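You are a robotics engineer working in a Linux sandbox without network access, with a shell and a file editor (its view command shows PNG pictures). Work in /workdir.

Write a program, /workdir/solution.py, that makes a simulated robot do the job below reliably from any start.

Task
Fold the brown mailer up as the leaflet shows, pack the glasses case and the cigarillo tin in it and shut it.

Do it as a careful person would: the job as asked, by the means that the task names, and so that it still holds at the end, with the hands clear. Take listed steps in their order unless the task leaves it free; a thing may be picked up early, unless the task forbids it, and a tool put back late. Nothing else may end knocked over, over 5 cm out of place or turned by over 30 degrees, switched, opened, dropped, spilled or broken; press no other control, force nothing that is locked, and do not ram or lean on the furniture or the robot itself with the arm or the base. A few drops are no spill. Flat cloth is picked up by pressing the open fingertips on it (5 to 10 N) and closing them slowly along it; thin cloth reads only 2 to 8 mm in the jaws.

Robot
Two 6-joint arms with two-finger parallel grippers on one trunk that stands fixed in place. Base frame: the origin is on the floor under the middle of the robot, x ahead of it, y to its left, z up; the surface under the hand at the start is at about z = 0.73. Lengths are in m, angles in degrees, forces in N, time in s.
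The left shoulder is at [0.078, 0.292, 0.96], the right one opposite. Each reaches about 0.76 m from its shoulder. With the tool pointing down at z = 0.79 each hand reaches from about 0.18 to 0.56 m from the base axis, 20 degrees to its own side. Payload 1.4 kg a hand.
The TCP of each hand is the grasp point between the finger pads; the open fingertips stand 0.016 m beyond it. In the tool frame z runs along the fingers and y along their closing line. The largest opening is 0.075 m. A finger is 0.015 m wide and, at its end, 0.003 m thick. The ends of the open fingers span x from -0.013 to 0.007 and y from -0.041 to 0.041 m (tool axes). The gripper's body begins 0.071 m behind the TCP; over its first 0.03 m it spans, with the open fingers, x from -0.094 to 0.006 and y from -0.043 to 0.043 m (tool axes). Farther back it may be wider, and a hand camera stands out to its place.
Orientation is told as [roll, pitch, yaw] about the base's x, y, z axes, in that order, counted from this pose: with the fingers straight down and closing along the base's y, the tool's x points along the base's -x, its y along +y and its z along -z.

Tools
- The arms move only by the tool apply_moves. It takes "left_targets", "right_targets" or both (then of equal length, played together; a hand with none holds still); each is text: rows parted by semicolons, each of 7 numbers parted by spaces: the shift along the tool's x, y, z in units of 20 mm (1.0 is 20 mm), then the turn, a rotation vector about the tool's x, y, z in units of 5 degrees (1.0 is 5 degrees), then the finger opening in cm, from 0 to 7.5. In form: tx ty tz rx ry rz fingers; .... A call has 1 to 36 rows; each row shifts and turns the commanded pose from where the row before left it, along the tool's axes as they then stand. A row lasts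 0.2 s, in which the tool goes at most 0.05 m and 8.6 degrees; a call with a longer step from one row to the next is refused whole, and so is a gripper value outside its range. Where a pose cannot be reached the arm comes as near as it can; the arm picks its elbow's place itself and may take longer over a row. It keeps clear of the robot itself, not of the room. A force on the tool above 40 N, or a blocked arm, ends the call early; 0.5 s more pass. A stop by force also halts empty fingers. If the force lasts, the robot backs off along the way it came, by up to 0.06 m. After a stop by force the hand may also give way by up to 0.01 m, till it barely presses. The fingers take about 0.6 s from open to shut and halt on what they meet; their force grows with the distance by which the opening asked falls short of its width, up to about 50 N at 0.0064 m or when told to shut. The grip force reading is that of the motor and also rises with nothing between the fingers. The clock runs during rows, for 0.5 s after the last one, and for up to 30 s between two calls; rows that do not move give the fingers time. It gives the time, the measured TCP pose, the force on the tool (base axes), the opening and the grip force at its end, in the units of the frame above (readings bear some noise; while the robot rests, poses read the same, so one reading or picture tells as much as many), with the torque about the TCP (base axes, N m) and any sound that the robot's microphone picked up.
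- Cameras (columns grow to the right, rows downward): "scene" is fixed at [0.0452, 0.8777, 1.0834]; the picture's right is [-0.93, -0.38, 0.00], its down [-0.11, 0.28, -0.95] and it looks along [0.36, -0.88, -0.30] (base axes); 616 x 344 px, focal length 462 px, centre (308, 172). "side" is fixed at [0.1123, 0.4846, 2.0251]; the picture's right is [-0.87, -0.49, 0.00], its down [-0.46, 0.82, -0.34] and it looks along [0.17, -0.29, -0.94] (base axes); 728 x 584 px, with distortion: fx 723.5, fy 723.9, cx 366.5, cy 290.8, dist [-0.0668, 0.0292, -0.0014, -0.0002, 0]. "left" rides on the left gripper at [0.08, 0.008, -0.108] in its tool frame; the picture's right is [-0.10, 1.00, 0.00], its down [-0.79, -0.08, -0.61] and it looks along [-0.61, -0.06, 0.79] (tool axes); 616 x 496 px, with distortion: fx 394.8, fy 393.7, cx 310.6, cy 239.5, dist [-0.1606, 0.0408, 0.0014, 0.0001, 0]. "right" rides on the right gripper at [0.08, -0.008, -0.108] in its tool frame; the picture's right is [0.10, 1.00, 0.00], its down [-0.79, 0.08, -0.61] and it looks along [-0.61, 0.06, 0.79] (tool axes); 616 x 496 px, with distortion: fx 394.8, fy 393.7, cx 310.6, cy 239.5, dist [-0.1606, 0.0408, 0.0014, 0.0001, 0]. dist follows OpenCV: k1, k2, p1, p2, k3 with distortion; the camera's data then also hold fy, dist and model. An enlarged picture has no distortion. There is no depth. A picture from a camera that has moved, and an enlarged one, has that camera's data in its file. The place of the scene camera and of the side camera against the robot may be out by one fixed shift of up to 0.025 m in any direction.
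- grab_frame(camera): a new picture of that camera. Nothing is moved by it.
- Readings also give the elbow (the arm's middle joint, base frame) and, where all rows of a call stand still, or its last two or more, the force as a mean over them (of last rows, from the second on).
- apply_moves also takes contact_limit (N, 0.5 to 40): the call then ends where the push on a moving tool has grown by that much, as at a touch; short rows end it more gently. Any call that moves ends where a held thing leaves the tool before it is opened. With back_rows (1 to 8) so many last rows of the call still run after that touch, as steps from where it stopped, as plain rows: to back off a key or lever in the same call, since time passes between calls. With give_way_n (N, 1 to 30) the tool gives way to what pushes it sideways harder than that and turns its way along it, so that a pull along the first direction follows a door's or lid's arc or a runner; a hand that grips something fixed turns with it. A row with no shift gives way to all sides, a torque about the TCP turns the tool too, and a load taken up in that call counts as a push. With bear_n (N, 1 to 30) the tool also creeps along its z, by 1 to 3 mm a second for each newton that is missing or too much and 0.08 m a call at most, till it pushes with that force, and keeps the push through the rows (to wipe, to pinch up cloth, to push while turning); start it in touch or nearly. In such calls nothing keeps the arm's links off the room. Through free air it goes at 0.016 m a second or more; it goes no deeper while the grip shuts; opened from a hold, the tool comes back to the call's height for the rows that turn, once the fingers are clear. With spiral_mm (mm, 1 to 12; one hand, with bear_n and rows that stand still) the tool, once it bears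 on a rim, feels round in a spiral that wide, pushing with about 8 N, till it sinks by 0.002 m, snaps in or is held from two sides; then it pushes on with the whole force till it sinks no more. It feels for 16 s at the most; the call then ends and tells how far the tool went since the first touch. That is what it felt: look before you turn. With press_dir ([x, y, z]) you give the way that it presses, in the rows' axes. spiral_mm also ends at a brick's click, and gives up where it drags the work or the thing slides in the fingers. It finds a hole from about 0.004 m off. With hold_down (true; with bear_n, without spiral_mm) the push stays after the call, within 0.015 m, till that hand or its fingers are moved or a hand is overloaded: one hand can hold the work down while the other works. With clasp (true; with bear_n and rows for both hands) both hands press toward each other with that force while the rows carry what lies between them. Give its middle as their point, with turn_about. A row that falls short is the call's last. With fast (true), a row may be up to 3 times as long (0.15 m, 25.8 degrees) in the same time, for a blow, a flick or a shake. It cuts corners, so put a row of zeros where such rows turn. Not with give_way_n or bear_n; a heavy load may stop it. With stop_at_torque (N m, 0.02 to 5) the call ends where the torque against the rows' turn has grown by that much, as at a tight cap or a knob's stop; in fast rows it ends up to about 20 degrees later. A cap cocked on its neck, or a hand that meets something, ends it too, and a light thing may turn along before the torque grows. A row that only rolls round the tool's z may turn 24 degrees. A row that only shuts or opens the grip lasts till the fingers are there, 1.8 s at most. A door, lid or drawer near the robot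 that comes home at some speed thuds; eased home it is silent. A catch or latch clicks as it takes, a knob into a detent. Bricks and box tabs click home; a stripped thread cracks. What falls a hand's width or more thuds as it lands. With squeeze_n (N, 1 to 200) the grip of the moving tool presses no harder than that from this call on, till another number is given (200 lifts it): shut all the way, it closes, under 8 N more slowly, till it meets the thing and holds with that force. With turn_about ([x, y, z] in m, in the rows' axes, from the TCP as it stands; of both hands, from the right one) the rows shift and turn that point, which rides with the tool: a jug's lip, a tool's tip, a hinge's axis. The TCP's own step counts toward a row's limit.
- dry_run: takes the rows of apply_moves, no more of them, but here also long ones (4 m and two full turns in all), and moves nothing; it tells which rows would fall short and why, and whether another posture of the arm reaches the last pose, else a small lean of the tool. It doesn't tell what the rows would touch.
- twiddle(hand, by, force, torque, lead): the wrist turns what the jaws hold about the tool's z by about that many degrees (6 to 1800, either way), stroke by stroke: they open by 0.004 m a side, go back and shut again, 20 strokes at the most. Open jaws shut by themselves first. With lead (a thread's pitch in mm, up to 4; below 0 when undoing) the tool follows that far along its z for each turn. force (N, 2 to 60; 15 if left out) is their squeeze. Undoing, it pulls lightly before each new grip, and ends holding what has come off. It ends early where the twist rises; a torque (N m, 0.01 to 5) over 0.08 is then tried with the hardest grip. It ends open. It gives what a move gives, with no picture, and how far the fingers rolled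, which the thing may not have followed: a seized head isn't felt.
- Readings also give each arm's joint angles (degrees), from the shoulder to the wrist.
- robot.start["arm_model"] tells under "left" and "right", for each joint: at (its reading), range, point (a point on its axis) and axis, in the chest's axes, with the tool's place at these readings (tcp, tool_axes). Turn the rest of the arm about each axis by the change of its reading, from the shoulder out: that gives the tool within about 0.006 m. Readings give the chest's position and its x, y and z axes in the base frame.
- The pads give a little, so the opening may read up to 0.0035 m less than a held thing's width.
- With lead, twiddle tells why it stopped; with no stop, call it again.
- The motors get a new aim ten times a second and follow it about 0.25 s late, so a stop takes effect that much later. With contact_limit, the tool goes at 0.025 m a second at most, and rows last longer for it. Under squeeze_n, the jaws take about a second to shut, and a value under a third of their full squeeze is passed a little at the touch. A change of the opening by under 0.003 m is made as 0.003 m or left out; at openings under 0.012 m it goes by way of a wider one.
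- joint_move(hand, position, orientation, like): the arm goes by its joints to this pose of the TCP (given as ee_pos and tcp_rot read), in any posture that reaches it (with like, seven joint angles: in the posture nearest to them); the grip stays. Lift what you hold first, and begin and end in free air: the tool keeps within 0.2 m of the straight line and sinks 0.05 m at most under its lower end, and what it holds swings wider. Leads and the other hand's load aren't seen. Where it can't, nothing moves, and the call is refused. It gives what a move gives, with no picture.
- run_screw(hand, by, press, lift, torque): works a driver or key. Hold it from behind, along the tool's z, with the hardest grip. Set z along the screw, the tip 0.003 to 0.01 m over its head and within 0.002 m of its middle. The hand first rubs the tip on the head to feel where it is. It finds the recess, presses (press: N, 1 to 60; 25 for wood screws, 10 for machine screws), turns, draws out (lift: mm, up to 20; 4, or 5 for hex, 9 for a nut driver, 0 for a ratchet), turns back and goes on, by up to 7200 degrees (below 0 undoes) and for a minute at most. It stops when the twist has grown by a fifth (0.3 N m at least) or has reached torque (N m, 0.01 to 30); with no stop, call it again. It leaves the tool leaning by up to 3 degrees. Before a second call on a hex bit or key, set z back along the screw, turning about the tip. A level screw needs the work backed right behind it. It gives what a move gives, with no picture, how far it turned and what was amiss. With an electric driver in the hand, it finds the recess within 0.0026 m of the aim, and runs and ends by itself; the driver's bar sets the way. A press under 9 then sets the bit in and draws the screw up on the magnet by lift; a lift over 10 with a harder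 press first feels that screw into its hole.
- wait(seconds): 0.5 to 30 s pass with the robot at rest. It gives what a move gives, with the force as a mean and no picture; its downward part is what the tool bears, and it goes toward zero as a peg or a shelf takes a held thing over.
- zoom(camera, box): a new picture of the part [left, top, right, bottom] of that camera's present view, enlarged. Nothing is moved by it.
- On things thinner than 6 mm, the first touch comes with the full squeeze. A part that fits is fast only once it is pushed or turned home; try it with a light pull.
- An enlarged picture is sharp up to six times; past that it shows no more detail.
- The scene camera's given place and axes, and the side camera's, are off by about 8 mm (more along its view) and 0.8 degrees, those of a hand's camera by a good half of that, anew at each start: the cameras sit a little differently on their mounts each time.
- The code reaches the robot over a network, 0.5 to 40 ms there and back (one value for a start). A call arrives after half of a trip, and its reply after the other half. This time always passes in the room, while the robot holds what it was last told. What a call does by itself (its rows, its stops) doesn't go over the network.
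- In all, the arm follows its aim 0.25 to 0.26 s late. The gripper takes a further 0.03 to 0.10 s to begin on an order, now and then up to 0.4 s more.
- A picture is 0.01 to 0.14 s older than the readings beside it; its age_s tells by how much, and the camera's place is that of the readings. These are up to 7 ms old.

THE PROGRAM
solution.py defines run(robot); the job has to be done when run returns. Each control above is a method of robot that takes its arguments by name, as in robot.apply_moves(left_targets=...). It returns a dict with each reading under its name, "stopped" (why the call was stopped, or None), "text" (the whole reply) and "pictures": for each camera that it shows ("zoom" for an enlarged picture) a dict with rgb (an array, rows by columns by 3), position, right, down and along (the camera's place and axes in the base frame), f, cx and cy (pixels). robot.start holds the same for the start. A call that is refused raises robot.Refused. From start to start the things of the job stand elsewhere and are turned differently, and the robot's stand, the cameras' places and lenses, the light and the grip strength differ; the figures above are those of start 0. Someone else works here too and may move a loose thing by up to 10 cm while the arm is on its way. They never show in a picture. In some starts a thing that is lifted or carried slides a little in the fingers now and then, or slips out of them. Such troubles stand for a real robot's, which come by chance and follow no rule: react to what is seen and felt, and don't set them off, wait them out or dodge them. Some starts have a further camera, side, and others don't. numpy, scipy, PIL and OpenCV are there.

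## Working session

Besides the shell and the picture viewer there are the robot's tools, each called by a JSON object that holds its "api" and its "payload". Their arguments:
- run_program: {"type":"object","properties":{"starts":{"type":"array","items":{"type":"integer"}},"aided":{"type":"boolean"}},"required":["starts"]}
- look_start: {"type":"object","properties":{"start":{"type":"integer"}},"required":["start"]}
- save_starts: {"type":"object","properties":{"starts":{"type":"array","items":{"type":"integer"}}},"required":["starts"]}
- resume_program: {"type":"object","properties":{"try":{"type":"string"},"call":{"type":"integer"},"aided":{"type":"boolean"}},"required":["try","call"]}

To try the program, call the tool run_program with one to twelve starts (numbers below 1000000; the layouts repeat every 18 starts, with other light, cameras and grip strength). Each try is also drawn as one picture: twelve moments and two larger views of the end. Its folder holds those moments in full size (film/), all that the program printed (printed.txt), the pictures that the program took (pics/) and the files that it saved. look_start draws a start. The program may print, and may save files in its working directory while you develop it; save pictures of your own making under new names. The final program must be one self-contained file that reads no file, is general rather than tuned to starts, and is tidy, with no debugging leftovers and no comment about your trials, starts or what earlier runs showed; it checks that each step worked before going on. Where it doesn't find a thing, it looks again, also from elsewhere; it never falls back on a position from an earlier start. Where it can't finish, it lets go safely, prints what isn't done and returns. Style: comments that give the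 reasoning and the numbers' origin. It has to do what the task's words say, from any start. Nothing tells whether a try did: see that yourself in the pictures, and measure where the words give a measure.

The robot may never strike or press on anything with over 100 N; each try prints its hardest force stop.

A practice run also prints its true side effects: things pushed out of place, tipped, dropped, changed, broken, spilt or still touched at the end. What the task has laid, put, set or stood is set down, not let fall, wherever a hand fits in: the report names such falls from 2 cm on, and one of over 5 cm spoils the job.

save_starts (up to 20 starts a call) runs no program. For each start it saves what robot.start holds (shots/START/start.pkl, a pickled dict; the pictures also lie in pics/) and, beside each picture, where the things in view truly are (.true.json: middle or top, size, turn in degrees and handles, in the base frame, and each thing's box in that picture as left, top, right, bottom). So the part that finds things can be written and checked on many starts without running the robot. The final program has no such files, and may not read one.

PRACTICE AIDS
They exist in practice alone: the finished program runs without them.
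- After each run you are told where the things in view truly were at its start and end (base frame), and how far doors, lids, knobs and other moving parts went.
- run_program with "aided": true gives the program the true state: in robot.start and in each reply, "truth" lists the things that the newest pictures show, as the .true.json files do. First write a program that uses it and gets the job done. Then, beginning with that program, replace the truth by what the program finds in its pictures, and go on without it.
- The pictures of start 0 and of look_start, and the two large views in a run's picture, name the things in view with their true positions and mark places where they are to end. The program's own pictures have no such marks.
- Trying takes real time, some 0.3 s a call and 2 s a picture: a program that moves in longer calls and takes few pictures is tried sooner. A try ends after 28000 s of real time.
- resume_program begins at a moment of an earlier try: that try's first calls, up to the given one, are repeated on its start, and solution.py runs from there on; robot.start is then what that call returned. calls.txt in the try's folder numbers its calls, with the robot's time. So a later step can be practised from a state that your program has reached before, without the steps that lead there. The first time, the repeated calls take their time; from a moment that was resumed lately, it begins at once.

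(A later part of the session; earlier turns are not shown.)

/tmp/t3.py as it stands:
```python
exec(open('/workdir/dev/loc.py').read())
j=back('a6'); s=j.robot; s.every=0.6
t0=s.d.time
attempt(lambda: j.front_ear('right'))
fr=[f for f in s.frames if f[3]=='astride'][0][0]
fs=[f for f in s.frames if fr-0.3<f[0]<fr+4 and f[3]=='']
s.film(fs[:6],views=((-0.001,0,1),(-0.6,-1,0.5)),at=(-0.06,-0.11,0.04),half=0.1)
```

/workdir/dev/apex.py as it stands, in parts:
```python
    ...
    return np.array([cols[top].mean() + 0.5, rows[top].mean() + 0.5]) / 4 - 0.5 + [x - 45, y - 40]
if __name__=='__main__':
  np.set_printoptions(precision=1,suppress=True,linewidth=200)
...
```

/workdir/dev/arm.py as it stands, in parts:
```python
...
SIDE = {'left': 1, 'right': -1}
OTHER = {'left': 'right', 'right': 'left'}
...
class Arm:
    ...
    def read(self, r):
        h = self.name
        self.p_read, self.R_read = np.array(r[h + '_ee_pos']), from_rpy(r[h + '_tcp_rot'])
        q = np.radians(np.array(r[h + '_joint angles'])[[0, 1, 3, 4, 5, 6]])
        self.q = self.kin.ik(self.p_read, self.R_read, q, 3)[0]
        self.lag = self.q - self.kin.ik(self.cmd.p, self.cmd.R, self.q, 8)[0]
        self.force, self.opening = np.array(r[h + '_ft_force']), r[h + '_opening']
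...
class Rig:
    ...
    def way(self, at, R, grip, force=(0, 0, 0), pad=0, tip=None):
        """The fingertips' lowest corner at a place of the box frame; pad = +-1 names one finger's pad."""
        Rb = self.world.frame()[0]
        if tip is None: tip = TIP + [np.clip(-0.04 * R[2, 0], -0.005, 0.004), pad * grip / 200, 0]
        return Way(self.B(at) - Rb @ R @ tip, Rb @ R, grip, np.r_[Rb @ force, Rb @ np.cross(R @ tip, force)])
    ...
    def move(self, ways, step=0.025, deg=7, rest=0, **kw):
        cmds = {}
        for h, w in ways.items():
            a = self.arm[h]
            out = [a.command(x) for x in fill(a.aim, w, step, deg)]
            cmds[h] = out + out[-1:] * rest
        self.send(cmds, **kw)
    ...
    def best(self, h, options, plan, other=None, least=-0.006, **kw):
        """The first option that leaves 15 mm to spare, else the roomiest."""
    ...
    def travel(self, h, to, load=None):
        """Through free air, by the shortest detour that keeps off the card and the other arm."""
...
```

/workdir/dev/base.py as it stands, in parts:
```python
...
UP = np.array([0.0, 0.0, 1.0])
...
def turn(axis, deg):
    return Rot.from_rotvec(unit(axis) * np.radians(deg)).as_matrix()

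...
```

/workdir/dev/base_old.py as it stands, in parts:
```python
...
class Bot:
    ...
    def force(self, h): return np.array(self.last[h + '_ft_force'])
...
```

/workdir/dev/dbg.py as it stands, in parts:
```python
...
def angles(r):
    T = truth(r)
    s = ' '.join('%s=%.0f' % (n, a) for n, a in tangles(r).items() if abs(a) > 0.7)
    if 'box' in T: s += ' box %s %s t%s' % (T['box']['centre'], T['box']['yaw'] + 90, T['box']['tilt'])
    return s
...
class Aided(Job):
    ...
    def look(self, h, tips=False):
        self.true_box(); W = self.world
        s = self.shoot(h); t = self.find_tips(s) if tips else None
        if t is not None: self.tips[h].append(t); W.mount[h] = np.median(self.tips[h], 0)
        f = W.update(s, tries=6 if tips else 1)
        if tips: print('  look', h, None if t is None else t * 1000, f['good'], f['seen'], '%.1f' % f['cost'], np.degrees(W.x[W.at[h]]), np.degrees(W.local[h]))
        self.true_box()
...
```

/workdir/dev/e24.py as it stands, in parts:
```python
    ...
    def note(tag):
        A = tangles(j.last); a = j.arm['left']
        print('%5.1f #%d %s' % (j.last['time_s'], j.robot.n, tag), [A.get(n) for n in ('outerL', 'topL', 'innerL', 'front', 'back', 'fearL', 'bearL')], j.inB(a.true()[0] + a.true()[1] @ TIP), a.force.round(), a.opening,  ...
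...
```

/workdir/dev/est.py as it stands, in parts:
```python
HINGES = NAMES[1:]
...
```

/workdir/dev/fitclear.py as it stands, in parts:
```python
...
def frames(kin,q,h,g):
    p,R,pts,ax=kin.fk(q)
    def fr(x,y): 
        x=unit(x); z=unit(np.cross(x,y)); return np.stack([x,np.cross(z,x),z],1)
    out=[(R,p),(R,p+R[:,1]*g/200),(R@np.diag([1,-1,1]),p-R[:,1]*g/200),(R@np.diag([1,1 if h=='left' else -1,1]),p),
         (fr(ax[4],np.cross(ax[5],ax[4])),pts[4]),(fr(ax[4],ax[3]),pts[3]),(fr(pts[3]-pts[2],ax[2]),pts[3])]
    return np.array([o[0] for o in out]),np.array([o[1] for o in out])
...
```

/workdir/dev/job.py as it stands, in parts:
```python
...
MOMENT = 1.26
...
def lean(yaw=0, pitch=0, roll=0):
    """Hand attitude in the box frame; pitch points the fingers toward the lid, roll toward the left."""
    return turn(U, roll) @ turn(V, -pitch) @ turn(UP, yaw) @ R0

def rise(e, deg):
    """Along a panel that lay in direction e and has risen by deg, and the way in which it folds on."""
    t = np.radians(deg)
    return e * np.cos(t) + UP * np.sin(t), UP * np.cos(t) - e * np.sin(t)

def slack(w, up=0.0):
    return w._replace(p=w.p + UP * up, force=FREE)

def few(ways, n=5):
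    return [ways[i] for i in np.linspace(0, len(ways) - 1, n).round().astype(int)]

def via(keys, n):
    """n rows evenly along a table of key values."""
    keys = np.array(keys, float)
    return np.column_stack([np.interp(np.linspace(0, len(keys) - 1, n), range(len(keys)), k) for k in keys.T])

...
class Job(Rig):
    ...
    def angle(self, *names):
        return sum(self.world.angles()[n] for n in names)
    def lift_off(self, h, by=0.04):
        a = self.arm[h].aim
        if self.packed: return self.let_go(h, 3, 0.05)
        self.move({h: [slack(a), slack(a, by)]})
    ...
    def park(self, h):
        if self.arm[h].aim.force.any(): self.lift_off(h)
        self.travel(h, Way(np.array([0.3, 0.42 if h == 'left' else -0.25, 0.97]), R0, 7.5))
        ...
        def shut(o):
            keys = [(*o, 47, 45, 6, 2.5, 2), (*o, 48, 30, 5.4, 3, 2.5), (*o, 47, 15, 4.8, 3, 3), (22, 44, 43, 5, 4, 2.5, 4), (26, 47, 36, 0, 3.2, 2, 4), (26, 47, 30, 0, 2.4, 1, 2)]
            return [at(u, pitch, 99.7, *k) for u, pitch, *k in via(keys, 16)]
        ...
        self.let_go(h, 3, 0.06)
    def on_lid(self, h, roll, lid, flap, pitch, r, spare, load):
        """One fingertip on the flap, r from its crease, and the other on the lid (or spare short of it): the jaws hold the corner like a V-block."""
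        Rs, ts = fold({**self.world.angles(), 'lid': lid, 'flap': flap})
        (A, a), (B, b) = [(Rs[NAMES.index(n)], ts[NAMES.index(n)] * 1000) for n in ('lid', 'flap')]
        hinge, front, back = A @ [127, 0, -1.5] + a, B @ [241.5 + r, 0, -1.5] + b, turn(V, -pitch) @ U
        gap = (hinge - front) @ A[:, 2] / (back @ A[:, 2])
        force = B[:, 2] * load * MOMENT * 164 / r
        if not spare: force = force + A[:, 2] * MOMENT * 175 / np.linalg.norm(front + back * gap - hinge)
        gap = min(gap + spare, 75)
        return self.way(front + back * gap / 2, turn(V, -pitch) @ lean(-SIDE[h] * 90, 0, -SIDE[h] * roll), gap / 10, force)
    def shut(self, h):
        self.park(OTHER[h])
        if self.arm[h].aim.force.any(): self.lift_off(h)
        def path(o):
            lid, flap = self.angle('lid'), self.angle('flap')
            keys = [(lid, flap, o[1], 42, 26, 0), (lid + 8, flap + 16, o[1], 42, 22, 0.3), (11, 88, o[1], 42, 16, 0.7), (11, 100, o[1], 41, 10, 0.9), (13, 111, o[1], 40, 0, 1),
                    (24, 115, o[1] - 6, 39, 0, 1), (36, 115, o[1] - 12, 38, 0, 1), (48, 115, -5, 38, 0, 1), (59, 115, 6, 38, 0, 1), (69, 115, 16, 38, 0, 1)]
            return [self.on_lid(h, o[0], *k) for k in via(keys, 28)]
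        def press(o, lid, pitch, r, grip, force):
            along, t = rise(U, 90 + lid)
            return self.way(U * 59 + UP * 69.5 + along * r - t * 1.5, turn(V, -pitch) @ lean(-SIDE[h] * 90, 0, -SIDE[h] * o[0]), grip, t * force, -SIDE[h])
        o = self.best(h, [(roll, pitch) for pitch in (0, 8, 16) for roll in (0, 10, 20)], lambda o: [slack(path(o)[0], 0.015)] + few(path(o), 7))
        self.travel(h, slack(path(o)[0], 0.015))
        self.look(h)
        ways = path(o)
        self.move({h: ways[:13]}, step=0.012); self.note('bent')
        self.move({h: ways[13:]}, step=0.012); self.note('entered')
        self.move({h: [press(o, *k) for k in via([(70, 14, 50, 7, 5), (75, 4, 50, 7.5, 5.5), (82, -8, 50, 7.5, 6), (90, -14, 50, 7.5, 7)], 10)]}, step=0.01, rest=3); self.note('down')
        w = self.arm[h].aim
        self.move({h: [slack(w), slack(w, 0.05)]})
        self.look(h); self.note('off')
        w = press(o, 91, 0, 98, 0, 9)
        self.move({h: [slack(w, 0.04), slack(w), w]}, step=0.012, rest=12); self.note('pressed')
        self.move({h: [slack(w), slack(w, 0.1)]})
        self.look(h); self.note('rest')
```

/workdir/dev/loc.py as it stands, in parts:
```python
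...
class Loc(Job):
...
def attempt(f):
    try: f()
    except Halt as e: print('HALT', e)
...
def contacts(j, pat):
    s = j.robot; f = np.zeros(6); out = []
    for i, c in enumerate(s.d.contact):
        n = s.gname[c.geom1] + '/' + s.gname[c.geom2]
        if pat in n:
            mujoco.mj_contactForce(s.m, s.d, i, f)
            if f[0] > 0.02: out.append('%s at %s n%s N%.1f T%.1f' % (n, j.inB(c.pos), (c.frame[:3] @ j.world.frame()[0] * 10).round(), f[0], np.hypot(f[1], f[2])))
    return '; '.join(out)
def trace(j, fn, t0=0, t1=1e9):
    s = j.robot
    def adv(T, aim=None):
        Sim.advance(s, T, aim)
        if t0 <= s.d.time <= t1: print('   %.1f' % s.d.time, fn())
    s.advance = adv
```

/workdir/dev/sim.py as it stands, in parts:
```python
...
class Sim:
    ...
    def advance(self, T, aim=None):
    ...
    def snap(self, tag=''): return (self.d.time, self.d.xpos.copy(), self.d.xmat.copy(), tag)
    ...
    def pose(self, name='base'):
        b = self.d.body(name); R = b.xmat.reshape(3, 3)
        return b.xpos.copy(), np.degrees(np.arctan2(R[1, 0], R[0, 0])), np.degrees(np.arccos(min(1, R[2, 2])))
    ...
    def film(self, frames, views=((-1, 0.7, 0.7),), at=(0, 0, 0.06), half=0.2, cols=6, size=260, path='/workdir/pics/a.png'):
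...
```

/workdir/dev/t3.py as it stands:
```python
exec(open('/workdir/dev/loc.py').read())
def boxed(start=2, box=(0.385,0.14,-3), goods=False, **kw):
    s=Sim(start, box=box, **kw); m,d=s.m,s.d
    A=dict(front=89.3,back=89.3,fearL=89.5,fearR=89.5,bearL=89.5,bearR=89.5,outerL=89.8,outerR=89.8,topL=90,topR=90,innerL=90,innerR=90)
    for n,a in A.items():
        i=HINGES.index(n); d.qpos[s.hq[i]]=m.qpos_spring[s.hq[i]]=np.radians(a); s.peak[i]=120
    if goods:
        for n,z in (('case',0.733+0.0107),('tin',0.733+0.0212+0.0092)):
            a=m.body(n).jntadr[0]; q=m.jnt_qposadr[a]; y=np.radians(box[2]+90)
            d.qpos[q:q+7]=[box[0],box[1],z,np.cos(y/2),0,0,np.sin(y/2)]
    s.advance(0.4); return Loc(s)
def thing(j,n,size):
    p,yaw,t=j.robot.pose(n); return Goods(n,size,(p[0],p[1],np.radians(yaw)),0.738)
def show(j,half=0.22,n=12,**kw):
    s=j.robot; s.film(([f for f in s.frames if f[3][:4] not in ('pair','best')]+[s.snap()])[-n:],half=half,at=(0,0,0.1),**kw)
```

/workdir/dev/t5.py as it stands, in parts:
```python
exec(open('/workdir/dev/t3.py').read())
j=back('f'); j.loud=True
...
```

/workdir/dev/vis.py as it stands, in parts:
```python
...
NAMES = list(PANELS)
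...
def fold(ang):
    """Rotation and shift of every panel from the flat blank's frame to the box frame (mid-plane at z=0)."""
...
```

```bash
cd /workdir/dev; cat sim.py; ls /tmp/*.pkl
```

```text
"""My own practice model of the cell (from my measurements), with the robot's call interface."""
import mujoco, pickle, json, glob, numpy as np, cv2
exec(open('/workdir/dev/base.py').read()); exec(open('/workdir/dev/vis.py').read())
from scipy.spatial import ConvexHull
HINGES = NAMES[1:]
LENGTH = dict(front=190, back=190, lid=175, flap=164, fear=62, bear=62, outer=118, top=112, inner=112, wing=105)
LONG = {'front': 'front wall', 'back': 'back wall', 'lid': 'lid', 'flap': 'flap'}
for s_, n_ in (('left', 'L'), ('right', 'R')):
    LONG.update({'fear' + n_: s_ + ' front ear', 'bear' + n_: s_ + ' back ear', 'outer' + n_: s_ + ' outer wall', 'top' + n_: s_ + ' wall top', 'inner' + n_: s_ + ' inner wall', 'wing' + n_: s_ + ' lid wing'})
S = lambda a: ' '.join('%.6g' % x for x in np.ravel(a))
def boxv(x, y, z): return np.array([(a, b, c) for a in x for b in y for c in z], float)
def cyl(c, ax, r, a, b, n=10):
    ax = unit(ax); e = unit(np.cross(ax, [0.3, 0.5, 0.8])); f = np.cross(ax, e)
    return np.array([np.array(c) + ax * t + r * (e * np.cos(k) + f * np.sin(k)) for t in (a, b) for k in np.arange(n) * 2 * np.pi / n])
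def finger():
    L = [(16, -6.5, 5.5, 3, 3), (-7, -28.5, 6, 6.5, 5), (-32, -52, 6, 15, 6), (-52, -79, 6, 22, 10)]
    lv = lambda z, a, b, tb, ta: [(a, 0, z), (b, 0, z), (a, ta, z), (b, tb, z)]
    return [np.array(lv(*a) + lv(*b), float) for a, b in zip(L, L[1:])] + [boxv((-94, 6), (0, 24), (-52, -69))]
class Refused(Exception): pass
class Sim:
    Refused = Refused
    def __init__(self, start=8, box=None, k=0.00126/0.262, seed=0, mu=0.5, muf=0.7, err=0.0, neg=60, lock=True):
        st = self.st = pickle.load(open('/workdir/shots/%d/start.pkl' % start, 'rb'))
        T = {}
        for f in glob.glob('/workdir/shots/%d/pics/*.true.json' % start):
            T.update({t['name']: t for t in json.load(open(f))['things']})
        self.rng = rng = np.random.default_rng(seed)
        if 'grey parts board' not in T:
            G_ = [T[n] for n in ('glasses case', 'cigarillo tin') if n in T]
            T['grey parts board'] = dict(centre=[*np.mean([g['centre'][:2] for g in G_], 0), 0.734], size=[0.16, 0.17, 0.008], yaw=G_[0]['yaw'])
        b = T['brown mailer']; box = box or (*b['centre'][:2], b['yaw'] + 90)
        self.kin = {h: Kin(st['arm_model'][h], np.array(st['chest position'])) for h in HANDS}
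        self.shape, meshes = {}, []
        def G(name, v, col, extra):
            meshes.append('<mesh name="%s" vertex="%s"/>' % (name, S(v))); self.shape[name] = (np.array(v), col)
            return '<geom name="%s" type="mesh" mesh="%s" %s/>' % (name, name, extra)
        def panel(n):
            P = PANELS[n]; poly = P['poly'].copy()
            if P['parent']:
                d = np.abs(np.cross(P['axis'], np.c_[poly, 0 * poly[:, 0]] - P['at'])[:, 2])
                out = np.cross(P['axis'], UP)[:2] * -1
                poly[d < 1e-4] += out * 0.001
            if n.startswith('inner'): poly[:, 1] = np.clip(poly[:, 1], -0.2372, 0.2372)
            if n == 'base': poly = poly * [0.98, 0.99]
            v = np.array([(*p, z) for p in poly for z in (-HALF, HALF)])
            col = (110, 160, 205) if not n[:4] in ('fear', 'bear', 'wing') else (90, 190, 190)
            s = G(n, v, col, 'density="170" contype="1" conaffinity="7" friction="%g"' % mu)
            if P['parent']:
                kk = k * LENGTH[n.rstrip('LR')] * rng.uniform(1 - 4 * err * 0.05, 1 + 4 * err * 0.05)
                s = '<joint name="%s" pos="%s" axis="%s" stiffness="%g" damping="%g" armature="2e-5" range="%g 172"/>' % (n, S(P['at']), S(P['axis']), kk, kk * 0.04, -neg) + s
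            return s + ''.join('<body name="%s">%s</body>' % (c, panel(c)) for c in NAMES if PANELS[c]['parent'] == n)
        w = '<geom name="table" type="plane" size="2 2 .1" pos="0 0 .73" friction="%g" contype="0" conaffinity="7"/>' % mu
        w += '<body name="base" pos="%g %g .7315" euler="0 0 %g"><freejoint name="box"/>%s</body>' % (*box, panel('base'))
        for n, col, m in (('grey parts board', (90, 90, 90), 0), ('glasses case', (160, 80, 30), 0.08), ('cigarillo tin', (40, 40, 190), 0.05)):
            t = T[n]; v = boxv(*[(-s / 2, s / 2) for s in t['size']]); key = n.split()[-1]
            w += '<body name="%s" pos="%s" euler="0 0 %g">%s%s</body>' % (key, S(np.array(t['centre']) + [0, 0, 0.0005 * (m > 0)]), t['yaw'], '<freejoint/>' * (m > 0), G(key, v, col, 'mass="%g" friction=".5" contype="1" conaffinity="7"' % (m or 1)))
        w += G('beam', boxv((-0.1, 0.145), (-0.45, 0.45), (0.80, 0.89)), (70, 70, 70), 'contype="0" conaffinity="7"')
        act = eq = ''
        for i, h in enumerate(HANDS):
            K = self.kin[h]; ex = 'mass="0.02" contype="%d" conaffinity="%d" friction="%%g"' % (2 << i, 1 + (4 >> i))
            col = (75, 60, 60) if i == 0 else (60, 60, 80)
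            tool = lambda v: K.p0 + np.array(v) / 1000 @ K.R0.T
            cam = boxv(*[(-12.5, 12.5)] * 3) @ turn([0, 1, 0], -38).T + [88, 8 - 16 * i, -118]
            parts = [[], [cyl(K.pt[1], K.pt[2] - K.pt[1], 0.03, 0.05, 0.26, 6)], [cyl(K.pt[3], K.pt[2] - K.pt[3], 0.03, 0.03, 0.22, 6)],
                     [cyl(K.pt[3], K.ax[3], 0.036, -0.032, 0.032), cyl(K.pt[4], K.ax[4], 0.03, -0.003, 0.052), np.r_[cyl(K.pt[4], K.ax[4], 0.025, -0.005, 0.005), cyl(K.pt[3], K.ax[4], 0.025, 0.02, 0.03)]],
                     [tool(cyl([-44, 0, 0], [0, 0, 1], 29, -130, -192))],
                     [tool(v) for v in (boxv((-90, 4), (-43, 43), (-70, -85)), cyl([-44, 0, 0], [0, 0, 1], 29, -85, -129), boxv((-97, -75), (-13, 13), (-85, -108)), cam, boxv((-20, 80), (-4, 4), (-112, -120)))]]
            s = ''
            for j in range(6):
                kp = (80, 80, 80, 10, 10, 10)[j]; fr = kp * np.radians((0.4, 1.1, 0.75, 0.7, 0.65, 0.6)[j]) * rng.uniform(1 - 0.2 * err, 1 + 0.2 * err)
                s += '<body name="%s%d" gravcomp="1"><inertial pos="%s" mass="%g" diaginertia=".001 .001 .001"/><joint name="%s%d" pos="%s" axis="%s" armature="%g" frictionloss="%g" solreffriction=".008 1" solimpfriction=".9999 .9999 .001"/>' % (
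                    h, j, S(K.pt[min(j + 1, 5)]), (0.3, 0.6, 0.5, 0.3, 0.3, 0.4)[j], h, j, S(K.pt[j]), S(K.ax[j]), 0.03 if j < 3 else 0.004, fr)
                s += ''.join(G('%s_%d%d' % (h, j, n), v, col, ex % 0.5) for n, v in enumerate(parts[j]))
                act += '<position joint="%s%d" kp="%g" kv="%g"/>' % (h, j, kp, kp * 0.1)
            for sg, nm in ((1, 'p'), (-1, 'm')):
                s += '<body name="%sf%s" gravcomp="1"><joint name="%sf%s" type="slide" axis="%s" range="-.001 .0375" armature="1" damping="60"/>' % (h, nm, h, nm, S(sg * K.R0[:, 1]))
                s += ''.join(G('%s_f%s%d' % (h, nm, n), tool(v * [1, sg, 1]), col, ex % muf) for n, v in enumerate(finger())) + '</body>'
            act += '<position joint="%sfp" kp="30000" forcerange="-100 100"/>' % h
            eq += '<joint joint1="%sfp" joint2="%sfm" solref=".004 1" solimp=".999 .999 .001"/>' % (h, h)
            w += s + '</body>' * 6
        for sd in 'LR':
            eq += '<joint name="lock%s" joint1="inner%s" joint2="top%s" polycoef="3.1416 -1 0 0 0" active="false"/><joint name="lockb%s" joint1="outer%s" polycoef="1.5708 0 0 0 0" active="false"/>' % ((sd,) * 5)
        excl = ''.join('<exclude body1="%sfp" body2="%sfm"/>' % (h, h) for h in HANDS) + ''.join('<exclude body1="outer%s" body2="inner%s"/>' % (s, s) for s in '')
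        xml = '<mujoco><option timestep=".002" integrator="implicitfast" cone="elliptic" impratio="10" tolerance="1e-7"/><default><geom solref=".008 1" solimp=".995 .999 .001"/></default><asset>%s</asset><worldbody>%s</worldbody><actuator>%s</actuator><equality>%s</equality><contact>%s</contact></mujoco>' % (''.join(meshes), w, act, eq, excl)
        m = self.m = mujoco.MjModel.from_xml_string(xml); d = self.d = mujoco.MjData(m)
        adr = lambda n: m.joint(n).qposadr[0]
        self.hq = np.array([adr(n) for n in HINGES]); self.k0 = m.jnt_stiffness[[m.joint(n).id for n in HINGES]].copy(); self.hj = [m.joint(n).id for n in HINGES]; self.peak = np.zeros(16); self.relax = np.zeros(16)
        self.jq = {h: [adr('%s%d' % (h, j)) for j in range(6)] for h in HANDS}; self.fq = {h: [adr(h + 'fp'), adr(h + 'fm')] for h in HANDS}
        self.off = {h: np.zeros(6) for h in HANDS}
        self.cmd, self.qc, self.grip, self.squeeze = {}, {}, {}, {h: 50 for h in HANDS}
        for i, h in enumerate(HANDS):
            K = self.kin[h]; self.qc[h] = K.at.copy(); self.cmd[h] = K.fk(K.at)[:2]; self.grip[h] = 0.075
            d.qpos[self.fq[h]] = 0.0375; d.ctrl[7 * i + 6] = 0.0375
        self.faces = {}
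        for n, (v, col) in self.shape.items():
            H = ConvexHull(v); fs = []
            for e in np.unique(np.round(H.equations, 4), axis=0):
                p = v[np.abs(v @ e[:3] + e[3]) < 1.5e-4]; c = p - p.mean(0)
                if len(p) < 3: continue
                a = unit(c[0]); fs.append((p[np.argsort(np.arctan2(c @ np.cross(e[:3], a), c @ a))], e[:3]))
            self.faces[n] = fs
        self.gname = [m.geom(i).name for i in range(m.ngeom)]
        self.lock, self.frames, self.every, self.touch, self.sound = lock, [], None, {}, []
        self.advance(0.1); self.start = dict(self.reply(), arm_model=st['arm_model'], pictures={}, **{'chest position': st['chest position']})
    def __getstate__(self): return vars(self)
    def advance(self, T, aim=None):
        m, d = self.m, self.d; n = max(1, int(round(T / 0.02))); c0 = d.ctrl.copy()
        for k in range(n):
            for i, h in enumerate(HANDS):
                if aim and h in aim: d.ctrl[7 * i:7 * i + 6] = c0[7 * i:7 * i + 6] + (aim[h] - self.kin[h].at + self.off[h] - c0[7 * i:7 * i + 6]) * (k + 1) / n
                now = d.qpos[self.fq[h][0]]; g = self.grip[h] / 2 - 0.0005 * (self.grip[h] == 0); c = d.ctrl[7 * i + 6]
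                d.ctrl[7 * i + 6] = max(np.clip(g, c - 0.0013, c + 0.0013), now - 2 * self.squeeze[h] / 30000 - (0.0003 if d.qvel[m.joint(h + 'fp').dofadr[0]] < -0.003 else 0))
            mujoco.mj_step(m, d, 10)
            th = np.degrees(d.qpos[self.hq]); rest = np.degrees(m.qpos_spring[self.hq])
            self.peak = np.maximum(self.peak, np.abs(th))
            fwd = np.maximum(15, 7 + 0.44 * self.peak); e = th - rest
            rev = np.minimum(fwd, 27.5); new = np.clip(rest, th - fwd, th + rev); e = th - new
            new += (np.maximum(e - 0.87 * fwd, 0) + np.minimum(e + 0.6 * rev, 0)) * 0.02 / 1.7
            m.qpos_spring[self.hq] = np.radians(new); m.jnt_stiffness[self.hj] = self.k0 * 15 / fwd
            A = dict(zip(HINGES, th))
            for sd in 'LR':
                if self.lock and not d.eq_active[m.equality('lock' + sd).id] and abs(A['outer' + sd] - 90) < 6 and A['outer' + sd] + A['top' + sd] + A['inner' + sd] > 266:
                    d.eq_active[[m.equality('lock' + sd).id, m.equality('lockb' + sd).id]] = 1; self.sound.append('click')
            if k % 5 == 0:
                f = np.zeros(6); tot = {}
                for ci in np.nonzero((m.geom_contype[d.contact.geom1] > 1) | (m.geom_contype[d.contact.geom2] > 1) | (m.geom_bodyid[d.contact.geom1] > 1))[0]:
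                    c = d.contact[ci]; mujoco.mj_contactForce(m, d, ci, f)
                    key = tuple(sorted((self.gname[c.geom1], self.gname[c.geom2]))); tot[key] = tot.get(key, 0) + f[0]
                for key, v in tot.items():
                    if v > 0.05: self.touch[key] = max(self.touch.get(key, 0), v)
            if self.every and int(round(d.time / 0.02)) % int(self.every / 0.02) == 0: self.frames.append(self.snap())
    def snap(self, tag=''): return (self.d.time, self.d.xpos.copy(), self.d.xmat.copy(), tag)
    def angles(self): return dict(zip(HINGES, np.degrees(self.d.qpos[self.hq])))
    def pose(self, name='base'):
        b = self.d.body(name); R = b.xmat.reshape(3, 3)
        return b.xpos.copy(), np.degrees(np.arctan2(R[1, 0], R[0, 0])), np.degrees(np.arccos(min(1, R[2, 2])))
    def touched(self):
        s = ' '.join('%s/%s:%.1f' % (*k, v) for k, v in self.touch.items()).replace('left_', 'L').replace('right_', 'R'); self.touch = {}
        return s
    def reply(self, text='', stopped=None):
        r = dict(time_s=self.d.time, text=text + ' '.join(self.sound), stopped=stopped, pictures={}); self.sound = []
        for i, h in enumerate(HANDS):
            K = self.kin[h]; q = self.d.qpos[self.jq[h]] + K.at - self.off[h]; p, R, J = K.jac(q)
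            w = -np.linalg.solve(J.T, self.d.actuator_force[7 * i:7 * i + 6])
            r.update({h + '_ee_pos': p, h + '_tcp_rot': to_rpy(R), h + '_ft_force': w[:3], h + '_opening': max(0, self.d.qpos[self.fq[h]].sum()), h + '_grasp_force': max(0, -self.d.actuator_force[7 * i + 6] / 2),
                      h + '_joint angles': np.degrees(np.insert(q, 2, 0))})
        p, yaw, tilt = self.pose()
        r['truth'] = [dict(name='brown mailer', centre=list(np.round(p, 4)), yaw=round(yaw - 90, 1), tilt=round(tilt, 1))] + [dict(name='brown mailer ' + LONG[n], now=a, centre=[0, 0, 0], local=1) for n, a in self.angles().items()]
        for n, full in (('case', 'glasses case'), ('tin', 'cigarillo tin')):
            p, yaw, tilt = self.pose(n); r['truth'].append(dict(name=full, centre=list(p), yaw=yaw, tilt=tilt))
        return r
    def apply_moves(self, left_targets=None, right_targets=None, squeeze_n=None, **kw):
        rows = {h: np.array([r.split() for r in t.split(';')], float) for h, t in zip(HANDS, (left_targets, right_targets)) if t}
        text = ''
        for h in rows:
            if squeeze_n: self.squeeze[h] = min(50, squeeze_n)
        for i in range(len(next(iter(rows.values())))):
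            aim = {}
            for h, r in rows.items():
                p, R = self.cmd[h]; self.cmd[h] = (p + R @ r[i, :3] * 0.02, R @ rotmat(np.radians(r[i, 3:6] * 5)))
                aim[h], e = self.kin[h].ik(*self.cmd[h], self.qc[h], 10); self.qc[h] = aim[h]; self.grip[h] = r[i, 6] / 100
                if e > 0.003: text = h + ' hand out of reach'
            self.advance(0.2, aim)
        self.advance(0.5)
        return self.reply(text)
    def wait(self, seconds):
        self.advance(seconds); return self.reply()
    def draw(self, fr, eye, at, half, size=300):
        """Orthographic z-buffer drawing."""
        z = unit(np.array(at) - eye); x = unit(np.cross(z, UP if abs(z[2]) < 0.99 else [1, 0, 0])); C = np.stack([x, np.cross(z, x), z], 1); s = size / 2 / half
        im = np.full((size, size, 3), 235, np.uint8); zb = np.full((size, size), 1e9, np.float32)
        for n, fs in self.faces.items():
            b = self.m.geom(n).bodyid[0]; R, t = fr[2][b].reshape(3, 3), fr[1][b]
            if n == 'beam' or n[-3:] in ('_10', '_20'): continue
            for p, nr in fs:
                nc = R @ nr @ C
                if nc[2] > -0.02: continue
                P = (p @ R.T + t - at) @ C * s + [size / 2, size / 2, 0]
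                lo = np.clip(np.floor(P[:, :2].min(0)).astype(int), 0, size); hi = np.clip(np.ceil(P[:, :2].max(0)).astype(int) + 1, 0, size)
                if (hi <= lo).any(): continue
                mk = np.zeros((hi[1] - lo[1], hi[0] - lo[0]), np.uint8); q = np.round((P[:, :2] - lo) * 16).astype(np.int32)
                cv2.fillConvexPoly(mk, q, 1, shift=4); cv2.polylines(mk, [q], True, 2, shift=4)
                D = np.clip(P[0, 2] - (nc[0] * (np.arange(lo[0], hi[0])[None] - P[0, 0]) + nc[1] * (np.arange(lo[1], hi[1])[:, None] - P[0, 1])) / nc[2], P[:, 2].min(), P[:, 2].max())
                Z, I = zb[lo[1]:hi[1], lo[0]:hi[0]], im[lo[1]:hi[1], lo[0]:hi[0]]
                k = (mk > 0) & (D < Z); Z[k] = D[k]; col = np.array(self.shape[n][1]) * (0.85 + 0.35 * abs(R @ nr @ unit([-0.4, 0.3, 0.85]))) * (1.5 if '_' in n else 1)
                I[k] = np.minimum(col, 255); I[k & (mk == 2)] = col * 0.45
        cv2.putText(im, '%.1f %s' % (fr[0], fr[3]), (2, 12), 0, 0.42, (0, 0, 200), 1)
        return im
    def film(self, frames, views=((-1, 0.7, 0.7),), at=(0, 0, 0.06), half=0.2, cols=6, size=260, path='/workdir/pics/a.png'):
        b = self.m.body('base').id; rows = []
        for a in range(0, len(frames), cols):
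            for e in views:
                r = []
                for fr in frames[a:a + cols]:
                    R = frames[0][2][b].reshape(3, 3); R = rotmat(UP * np.arctan2(R[1, 0], R[0, 0])); c = np.r_[frames[0][1][b][:2], 0.73] + R @ at
                    r.append(self.draw(fr, c + R @ e, c, half, size))
                rows.append(np.hstack(r + [r[0] * 0] * (cols - len(r))))
        cv2.imwrite(path, np.vstack(rows))
/tmp/a1.pkl
/tmp/a10.pkl
/tmp/a11.pkl
/tmp/a12.pkl
/tmp/a13.pkl
/tmp/a2.pkl
/tmp/a3.pkl
/tmp/a4.pkl
/tmp/a5.pkl
/tmp/a6.pkl
/tmp/a7.pkl
/tmp/a8.pkl
/tmp/a9.pkl
/tmp/ears.pkl
/tmp/f.pkl
/tmp/front.pkl
/tmp/g.pkl
/tmp/s.pkl
/tmp/w.pkl
```

```bash
cd /workdir/dev; python3 - <<'E'
s=open('job.py').read()
i=s.index("    def shut(self, h):")
s=s[:i]+'''    def shut(self, h):
        self.park(OTHER[h])
        if self.arm[h].aim.force.any(): self.lift_off(h)
        def path(o):
            lid, flap = self.angle('lid'), self.angle('flap')
            keys = [(lid, flap, o[1], 42, 26, 0), (lid + 8, flap + 16, o[1], 42, 22, 0.3), (11, 88, o[1], 42, 16, 0.7), (11, 100, o[1], 41, 10, 0.9), (13, 110, o[1], 40, 0, 1),
                    (24, 114, o[1] - 3, 39, 0, 1), (36, 114, o[1] - 6, 38, 0, 1), (48, 114, 1, 38, 0, 1), (59, 114, 12, 38, 0, 1), (70, 114, 20, 38, 0, 1)]
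            return [self.on_lid(h, o[0], *k) for k in via(keys, 28)]
        def press(o, lid, pitch, r, grip, force):
            along, t = rise(U, 90 + lid)
            return self.way(U * 59 + UP * 69.5 + along * r - t * 1.5, turn(V, -pitch) @ lean(-SIDE[h] * 90, 0, -SIDE[h] * o[0]), grip, t * force, -SIDE[h])
        o = self.best(h, [(roll, pitch) for pitch in (0, 8, 16) for roll in (0, 10, 20)], lambda o: [slack(path(o)[0], 0.015)] + few(path(o), 7))
        self.travel(h, slack(path(o)[0], 0.015))
        self.look(h)
        ways = path(o)
        self.move({h: ways[:13]}, step=0.012, squeeze_n=8); self.note('bent')
        self.move({h: ways[13:]}, step=0.012); self.note('entered')
        self.move({h: [press(o, *k) for k in via([(71, 16, 60, 6.5, 4), (73, 8, 62, 7.5, 4.5), (78, 0, 64, 7.5, 5), (84, -6, 64, 7.5, 6), (90, -8, 64, 7.5, 7)], 9)]}, step=0.01, rest=3); self.note('down')
        w = self.arm[h].aim
        self.move({h: [slack(w), slack(w, 0.05)]})
        self.look(h); self.note('off')
        w = press(o, 91, 0, 98, 0, 9)
        self.move({h: [slack(w, 0.04), slack(w), w]}, step=0.012, rest=12); self.note('pressed')
        self.move({h: [slack(w), slack(w, 0.1)]})
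        self.look(h); self.note('rest')
'''
open('job.py','w').write(s)
E
cat > t7.py <<'E'
exec(open('/workdir/dev/t3.py').read())
def ready(flap=54, wing=100, peak=104, err=0, **kw):
    j=boxed(goods=True, err=err, **kw); s=j.robot
    for n,a,p in (('flap',flap,peak),('wingL',wing,170),('wingR',wing,170)):
        i=HINGES.index(n); s.d.qpos[s.hq[i]]=s.m.qpos_spring[s.hq[i]]=np.radians(a); s.peak[i]=p
    s.advance(0.3); j=Loc(s,err); j.packed=0.039; return j
def line(j):
    s=j.robot; A=s.angles(); p,y,t=s.pose()
    return 'back %.0f lid %.0f flap %.0f x %.0f yaw %.0f t%.0f op %.0f '%(A['back'],A['lid'],A['flap'],p[0]*1000,y,t,s.d.qpos[s.fq['left']].sum()*1000)
if __name__=='__main__':
  for kw in (dict(muf=0.5),dict(muf=0.7),dict(muf=0.5,err=1,seed=1),dict(muf=0.5,err=1,seed=2,wing=92),dict(muf=0.5,flap=80,peak=146)):
    j=ready(**kw); print(kw)
    j.note=lambda tag: print('  ',tag,line(j))
    attempt(lambda:j.shut('left'))
E
time python3 t7.py
```

```text
{'muf': 0.5}
   best 0.020 (20, 0) back 90 lid 0 flap 54 x 384 yaw -3 t0 op 75 
   bent back 91 lid 11 flap 109 x 383 yaw -3 t0 op 41 
   entered back 91 lid 54 flap 115 x 405 yaw -2 t0 op 58 
   down back 83 lid 80 flap 116 x 423 yaw -3 t20 op 76 
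   off back 83 lid 51 flap 85 x 420 yaw -3 t0 op 75 
   pressed back 91 lid 87 flap 45 x 451 yaw -3 t0 op -1 
   rest back 91 lid 50 flap 62 x 452 yaw -3 t0 op -1 
{'muf': 0.7}
   best 0.020 (20, 0) back 90 lid 0 flap 54 x 384 yaw -3 t0 op 75 
   bent back 91 lid 10 flap 109 x 383 yaw -3 t0 op 41 
   entered back 90 lid 59 flap 113 x 403 yaw -2 t0 op 58 
   down back 84 lid 89 flap 52 x 425 yaw -3 t0 op 75 
   off back 91 lid 57 flap 65 x 426 yaw -3 t0 op 75 
   pressed back 91 lid 87 flap 44 x 431 yaw -3 t0 op -1 
   rest back 91 lid 49 flap 62 x 431 yaw -3 t0 op -1 
{'muf': 0.5, 'err': 1, 'seed': 1}
   best 0.022 (20, 0) back 90 lid 0 flap 54 x 384 yaw -3 t0 op 75 
   bent back 91 lid 13 flap 110 x 384 yaw -3 t0 op 41 
   entered back 91 lid 57 flap 115 x 402 yaw -2 t0 op 60 
   down back 83 lid 80 flap 116 x 420 yaw -3 t18 op 76 
   off back 84 lid 51 flap 84 x 420 yaw -3 t0 op 75 
   pressed back 91 lid 87 flap 46 x 428 yaw -3 t0 op -1 
   rest back 91 lid 50 flap 64 x 428 yaw -3 t0 op -1 
{'muf': 0.5, 'err': 1, 'seed': 2, 'wing': 92}
   best 0.019 (20, 0) back 90 lid 0 flap 54 x 385 yaw -3 t0 op 75 
   bent back 91 lid 11 flap 110 x 384 yaw -3 t0 op 41 
   entered back 91 lid 18 flap 85 x 380 yaw -2 t0 op 61 
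   down back 83 lid 49 flap 93 x 396 yaw -4 t45 op 75 
   off back 83 lid 19 flap 70 x 377 yaw -6 t11 op 75 
   pressed back 84 lid 49 flap 90 x 334 yaw -8 t31 op 62 
   rest back 83 lid 14 flap 68 x 287 yaw -6 t8 op 58 
{'muf': 0.5, 'flap': 80, 'peak': 146}
   best 0.020 (10, 0) back 90 lid 0 flap 81 x 384 yaw -3 t0 op 75 
   bent back 91 lid 10 flap 116 x 383 yaw -3 t0 op 41 
   entered back 91 lid 55 flap 116 x 399 yaw -2 t0 op 62 
   down back 83 lid 56 flap 92 x 410 yaw -3 t38 op 75 
   off back 83 lid 15 flap 81 x 389 yaw -4 t5 op 75 
   pressed back 83 lid 42 flap 90 x 345 yaw -3 t24 op 62 
   rest back 83 lid 15 flap 88 x 305 yaw -3 t8 op 62 
real	0m37.876s
user	0m37.867s
sys	0m0.099s
```

```bash
cd /workdir/dev; cat > /tmp/k.py <<'E'
__name__='x'; exec(open('/workdir/dev/t7.py').read())
j=ready(muf=0.5); s=j.robot; j.note=lambda tag: print('  ',tag,line(j))
def f():
    s.frames.append(s.snap()); a=j.arm['left']
    return line(j)+contacts(j,'/left')+' || '+' '.join(x for x in contacts(j,'wing').split('; ')[:2])
trace(j,f,7.5,13.5)
attempt(lambda:j.shut('left'))
s.film([f for f in s.frames if f[3]==''][::2][:12],views=((0,1,0.05),),half=0.16,at=(0,0,0.13))
E
python3 /tmp/k.py | cut -c1-260
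```

```text
   best 0.020 (20, 0) back 90 lid 0 flap 54 x 384 yaw -3 t0 op 75 
   7.6 back 91 lid 7 flap 67 x 383 yaw -3 t0 op 63 flap/left_fm0 at [ -1.    1.4 195.2] n[ 3.  0. 10.] N1.3 T0.7 || 
   7.8 back 91 lid 8 flap 73 x 383 yaw -3 t0 op 62 flap/left_fm0 at [ -6.6   1.2 189.6] n[ 1.  0. 10.] N1.1 T0.5 || 
   8.0 back 91 lid 9 flap 80 x 383 yaw -3 t0 op 62 flap/left_fm0 at [ -7.    0.8 183.5] n[-0.  0. 10.] N1.4 T0.7 || 
   8.2 back 91 lid 8 flap 87 x 383 yaw -3 t0 op 60 flap/left_fm0 at [ -8.7   0.4 178. ] n[-1.  0. 10.] N3.7 T1.0 || 
   8.4 back 91 lid 8 flap 92 x 383 yaw -3 t0 op 58 flap/left_fm0 at [ -8.8   0.3 173.9] n[-2.  0. 10.] N2.7 T0.3 || 
   8.6 back 91 lid 7 flap 97 x 383 yaw -3 t0 op 56 flap/left_fm0 at [ -7.7   0.3 170.7] n[-3. -0. 10.] N1.6 T0.6 || 
   8.8 back 91 lid 6 flap 101 x 384 yaw -3 t0 op 53 flap/left_fm0 at [ -5.4   0.3 168.1] n[-3. -0.  9.] N3.4 T0.1 || 
   9.0 back 91 lid 7 flap 106 x 384 yaw -3 t0 op 49 flap/left_fm0 at [ -1.7   0.2 165.3] n[-4. -0.  9.] N3.8 T0.2 || 
   9.2 back 91 lid 7 flap 109 x 384 yaw -3 t0 op 45 lid/left_fp0 at [ 47.8   0.3 165.2] n[10.  0.  1.] N2.0 T0.2; flap/left_fm0 at [  2.6   0.1 164.5] n[-4. -0.  9.] N5.0 T1.4 || 
   9.4 back 91 lid 9 flap 109 x 384 yaw -3 t0 op 41 lid/left_fp0 at [ 42.8   0.2 162.9] n[10.  0.  2.] N3.5 T1.8; flap/left_fm0 at [  1.6   0.  162.9] n[-5. -0.  9.] N3.7 T1.9 || 
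   9.9 back 91 lid 11 flap 109 x 383 yaw -3 t0 op 41 lid/left_fp0 at [ 39.3   0.1 160.3] n[10.  0.  2.] N2.7 T1.4; flap/left_fm0 at [ -2.1  -0.1 160.8] n[-5. -0.  9.] N5.5 T1.1 || 
   bent back 91 lid 11 flap 109 x 383 yaw -3 t0 op 41 
   10.1 back 91 lid 12 flap 110 x 384 yaw -3 t0 op 41 lid/left_fp0 at [ 38.5   0.  159. ] n[10.  0.  2.] N3.9 T2.0; flap/left_fm0 at [ -3.3  -0.2 159.4] n[-5. -0.  8.] N3.3 T1.6 || 
   10.3 back 91 lid 14 flap 112 x 384 yaw -3 t0 op 42 lid/left_fp0 at [ 36.6  -0.3 155.6] n[10.  0.  3.] N4.8 T2.4; flap/left_fm0 at [ -5.5  -0.4 156.1] n[-6. -0.  8.] N5.7 T2.0 || 
   10.5 back 91 lid 14 flap 116 x 384 yaw -3 t0 op 43 lid/left_fp0 at [ 36.5  -0.6 150.4] n[10.  0.  3.] N7.8 T3.9; flap/left_fm0 at [ -6.7  -0.8 151.3] n[-7. -0.  7.] N11.8 T3.4 || flap/wingL at [-10.9  78.3 144.4] n[ 6.  2. -8.] N2.8 T1.4 flap/wingR at [-10.
   10.7 back 91 lid 17 flap 116 x 384 yaw -3 t0 op 45 flap/left_fm0 at [-11.2  -1.1 147.4] n[-7. -0.  7.] N3.5 T1.8 || 
   10.9 back 92 lid 19 flap 115 x 384 yaw -3 t0 op 47 lid/left_fp0 at [ 32.2  -1.2 140.8] n[9. 0. 3.] N6.1 T3.1; flap/left_fm0 at [-15.8  -1.5 143.3] n[-7. -0.  7.] N4.3 T2.1 || 
   11.1 back 92 lid 21 flap 115 x 384 yaw -3 t0 op 50 lid/left_fp0 at [ 31.3  -1.6 135. ] n[9. 0. 4.] N5.5 T2.7; flap/left_fm0 at [-19.9  -1.8 138.4] n[-7. -0.  7.] N3.3 T1.6 || 
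   11.3 back 91 lid 28 flap 117 x 384 yaw -3 t0 op 52 lid/left_fp0 at [ 27.7  -1.7 128.3] n[9. 0. 5.] N6.9 T1.1; flap/left_fm0 at [-24.5  -1.9 131.1] n[-8. -0.  6.] N11.4 T1.4 || flap/wingL at [-24.3  79.  127.6] n[ 7.  2. -7.] N3.6 T1.8 flap/wingR at [-23.7 -
   11.5 back 92 lid 30 flap 116 x 385 yaw -3 t0 op 53 lid/left_fp0 at [ 26.1  -1.6 124.8] n[9. 0. 5.] N7.3 T3.7; flap/left_fm0 at [-28.4  -1.6 125.7] n[-8. -0.  5.] N4.9 T2.4 || 
   11.7 back 91 lid 35 flap 116 x 385 yaw -3 t0 op 55 flap/left_fm0 at [-31.8  -1.4 118.8] n[-9. -0.  5.] N2.2 T1.1 || 
   11.9 back 91 lid 40 flap 117 x 386 yaw -3 t0 op 56 lid/left_fp0 at [ 21.7  -1.3 116.1] n[8. 0. 7.] N12.2 T1.3; flap/left_fm0 at [-34.2  -1.3 111.5] n[-9. -0.  4.] N14.1 T4.1 || flap/wingL at [-32.6  79.4 110.3] n[ 8.  2. -5.] N5.3 T2.7 flap/wingR at [-31.8 
   12.1 back 91 lid 44 flap 117 x 388 yaw -3 t0 op 56 lid/left_fp0 at [ 20.7  -1.2 112.7] n[7. 0. 7.] N10.2 T5.1; flap/left_fm0 at [-34.7  -1.2 104.3] n[-10.  -0.   3.] N14.6 T2.9 || flap/wingL at [-33.3  79.4 102.9] n[ 9.  2. -4.] N5.5 T2.8 flap/wingR at [-32
   12.3 back 91 lid 47 flap 116 x 393 yaw -2 t0 op 55 lid/left_fp0 at [ 21.8  -1.3 111.3] n[7. 0. 7.] N3.8 T1.9 || 
   12.5 back 91 lid 50 flap 116 x 396 yaw -2 t0 op 55 lid/left_fp0 at [ 22.3  -1.5 108.7] n[6. 0. 8.] N6.2 T3.1; flap/left_fm0 at [-31.6  -1.7  92.9] n[-10.  -0.   2.] N4.8 T1.5 || 
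   12.7 back 91 lid 53 flap 115 x 398 yaw -2 t0 op 57 lid/left_fp0 at [ 24.1  -1.7 106.7] n[6. 0. 8.] N6.7 T3.4; flap/left_fm0 at [-30.2  -2.1  87.4] n[-10.  -0.   2.] N3.9 T2.0 || 
   12.9 back 91 lid 55 flap 117 x 401 yaw -2 t0 op 58 lid/left_fp0 at [ 25.6  -1.8 104.6] n[6. 0. 8.] N2.0 T1.0; flap/left_fm0 at [-28.   -2.3  81.8] n[-10.  -0.   1.] N4.3 T0.8 || flap/wingL at [-26.3  77.4  83. ] n[ 9.  2. -3.] N0.3 T0.2 flap/wingR at [-24.2
   13.4 back 91 lid 54 flap 115 x 405 yaw -2 t0 op 58 lid/left_fp0 at [ 28.5  -2.1 105.9] n[6. 0. 8.] N5.8 T2.4; flap/left_fm0 at [-24.8  -2.9  81.3] n[-10.  -0.   2.] N3.4 T1.7 || 
   entered back 91 lid 54 flap 115 x 405 yaw -2 t0 op 58 
   down back 83 lid 80 flap 116 x 423 yaw -3 t20 op 76 
   off back 83 lid 51 flap 85 x 420 yaw -3 t0 op 75 
   pressed back 91 lid 87 flap 45 x 451 yaw -3 t0 op -1 
   rest back 91 lid 50 flap 62 x 452 yaw -3 t0 op -1 
```

```bash
cd /workdir/dev; python3 - <<'E'
s=open('job.py').read()
i=s.index("    def on_lid(self, h")
s=s[:i]+'''    def on_lid(self, h, roll, lid, flap, pitch, r, spare, load, back):
        """One fingertip on the flap, r from its crease, and the other on the lid (or spare short of it): the jaws hold the corner like a V-block."""
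        Rs, ts = fold({**self.world.angles(), 'lid': lid, 'flap': flap})
        (A, a), (B, b) = [(Rs[NAMES.index(n)], ts[NAMES.index(n)] * 1000) for n in ('lid', 'flap')]
        hinge, front, across = A @ [127, 0, -1.5] + a, B @ [241.5 + r, 0, -1.5] + b, turn(V, -pitch) @ U
        gap = min((hinge - front) @ A[:, 2] / (across @ A[:, 2]) + spare, 75)
        mid = front + across * gap / 2
        arm = (front if spare else mid) - hinge
        down = (load * MOMENT * 175 + back * arm[2]) / -arm[0]
        return self.way(mid, turn(V, -pitch) @ lean(-SIDE[h] * 90, 0, -SIDE[h] * roll), gap / 10, U * back - UP * down)
    def shut(self, h):
        self.park(OTHER[h])
        if self.arm[h].aim.force.any(): self.lift_off(h)
        def path(o):
            lid, flap = self.angle('lid'), self.angle('flap')
            keys = [(lid, flap, o[1], 42, 26, 0, 0), (lid + 8, flap + 16, o[1], 42, 22, 0.4, 0), (12, 86, o[1], 42, 16, 0.8, 0.5), (22, 94, o[1] - 3, 41, 10, 1, 1), (32, 100, o[1] - 6, 40, 4, 1, 1),
                    (40, 114, -2, 39, 0, 1, 0.5), (48, 115, 6, 38, 0, 1, 0.5), (56, 115, 14, 38, 0, 1, 0.5), (63, 115, 20, 38, 0, 1, 0.5), (70, 115, 25, 38, 0, 1, 0.5)]
            return [self.on_lid(h, o[0], *k) for k in via(keys, 28)]
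        def press(o, lid, pitch, r, grip, force):
            along, t = rise(U, 90 + lid)
            return self.way(U * 59 + UP * 69.5 + along * r - t * 1.5, turn(V, -pitch) @ lean(-SIDE[h] * 90, 0, -SIDE[h] * o[0]), grip, t * force, -SIDE[h])
        o = self.best(h, [(roll, pitch) for pitch in (0, 8, 16) for roll in (0, 10, 20)], lambda o: [slack(path(o)[0], 0.015)] + few(path(o), 7))
        self.travel(h, slack(path(o)[0], 0.015))
        self.look(h)
        ways = path(o)
        self.move({h: ways[:16]}, step=0.012, squeeze_n=8); self.note('bent')
        self.move({h: ways[16:]}, step=0.012); self.note('entered')
        self.move({h: [press(o, *k) for k in via([(71, 20, 66, 6, 4), (72, 8, 66, 7.5, 5), (77, -2, 66, 7.5, 6), (84, -6, 66, 7.5, 7), (90, -8, 66, 7.5, 8)], 9)]}, step=0.01, rest=3); self.note('down')
        w = self.arm[h].aim
        self.move({h: [slack(w), slack(w, 0.05)]})
        self.look(h); self.note('off')
        w = press(o, 91, 0, 98, 0, 9)
        self.move({h: [slack(w, 0.04), slack(w), w]}, step=0.012, rest=12); self.note('pressed')
        self.move({h: [slack(w), slack(w, 0.1)]})
        self.look(h); self.note('rest')
'''
open('job.py','w').write(s)
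E
time python3 t7.py
```

```text
{'muf': 0.5}
   best 0.020 (20, 0) back 90 lid 0 flap 54 x 384 yaw -3 t0 op 75 
   bent back 91 lid 33 flap 112 x 384 yaw -3 t0 op 51 
   entered back 91 lid 74 flap 98 x 391 yaw -3 t0 op 52 
   down back 83 lid 100 flap 91 x 414 yaw -3 t19 op 75 
   off back 84 lid 75 flap 90 x 419 yaw -4 t0 op 75 
   pressed back 91 lid 92 flap 88 x 417 yaw -3 t1 op -1 
   rest back 89 lid 82 flap 93 x 417 yaw -3 t0 op -1 
{'muf': 0.7}
   best 0.020 (20, 0) back 90 lid 0 flap 54 x 384 yaw -3 t0 op 75 
   bent back 91 lid 37 flap 106 x 384 yaw -3 t0 op 51 
   entered back 91 lid 72 flap 76 x 402 yaw -3 t0 op 52 
   down back 91 lid 86 flap 52 x 425 yaw -3 t0 op 75 
   off back 91 lid 57 flap 60 x 426 yaw -3 t0 op 75 
   pressed back 91 lid 87 flap 42 x 442 yaw -3 t0 op -1 
   rest back 91 lid 50 flap 58 x 442 yaw -3 t0 op -1 
{'muf': 0.5, 'err': 1, 'seed': 1}
   best 0.022 (20, 0) back 90 lid 0 flap 54 x 384 yaw -3 t0 op 75 
   bent back 91 lid 45 flap 97 x 386 yaw -3 t0 op 53 
   entered back 91 lid 81 flap 64 x 399 yaw -3 t0 op 54 
   down back 91 lid 86 flap 51 x 423 yaw -3 t0 op 75 
   off back 91 lid 61 flap 56 x 424 yaw -3 t0 op 75 
   pressed back 91 lid 87 flap 41 x 427 yaw -3 t0 op -1 
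   rest back 91 lid 50 flap 56 x 428 yaw -3 t0 op -1 
{'muf': 0.5, 'err': 1, 'seed': 2, 'wing': 92}
   best 0.019 (20, 0) back 90 lid 0 flap 54 x 385 yaw -3 t0 op 75 
   bent back 91 lid 36 flap 109 x 385 yaw -3 t0 op 51 
   entered back 91 lid 74 flap 98 x 393 yaw -3 t0 op 52 
   down back 83 lid 100 flap 90 x 415 yaw -3 t20 op 75 
   off back 84 lid 78 flap 89 x 420 yaw -4 t0 op 75 
   pressed back 91 lid 92 flap 88 x 418 yaw -3 t1 op -1 
   rest back 91 lid 92 flap 88 x 417 yaw -3 t0 op -1 
{'muf': 0.5, 'flap': 80, 'peak': 146}
   best 0.020 (10, 0) back 90 lid 0 flap 81 x 384 yaw -3 t0 op 75 
   bent back 91 lid 31 flap 116 x 382 yaw -3 t0 op 52 
   entered back 91 lid 68 flap 113 x 385 yaw -3 t0 op 52 
   down back 83 lid 83 flap 116 x 405 yaw -3 t34 op 75 
   off back 83 lid 47 flap 105 x 396 yaw -3 t9 op 75 
   pressed back 91 lid 92 flap 88 x 400 yaw -3 t0 op -1 
   rest back 91 lid 53 flap 82 x 400 yaw -3 t0 op -1 
real	0m32.782s
user	0m32.844s
sys	0m0.075s
```

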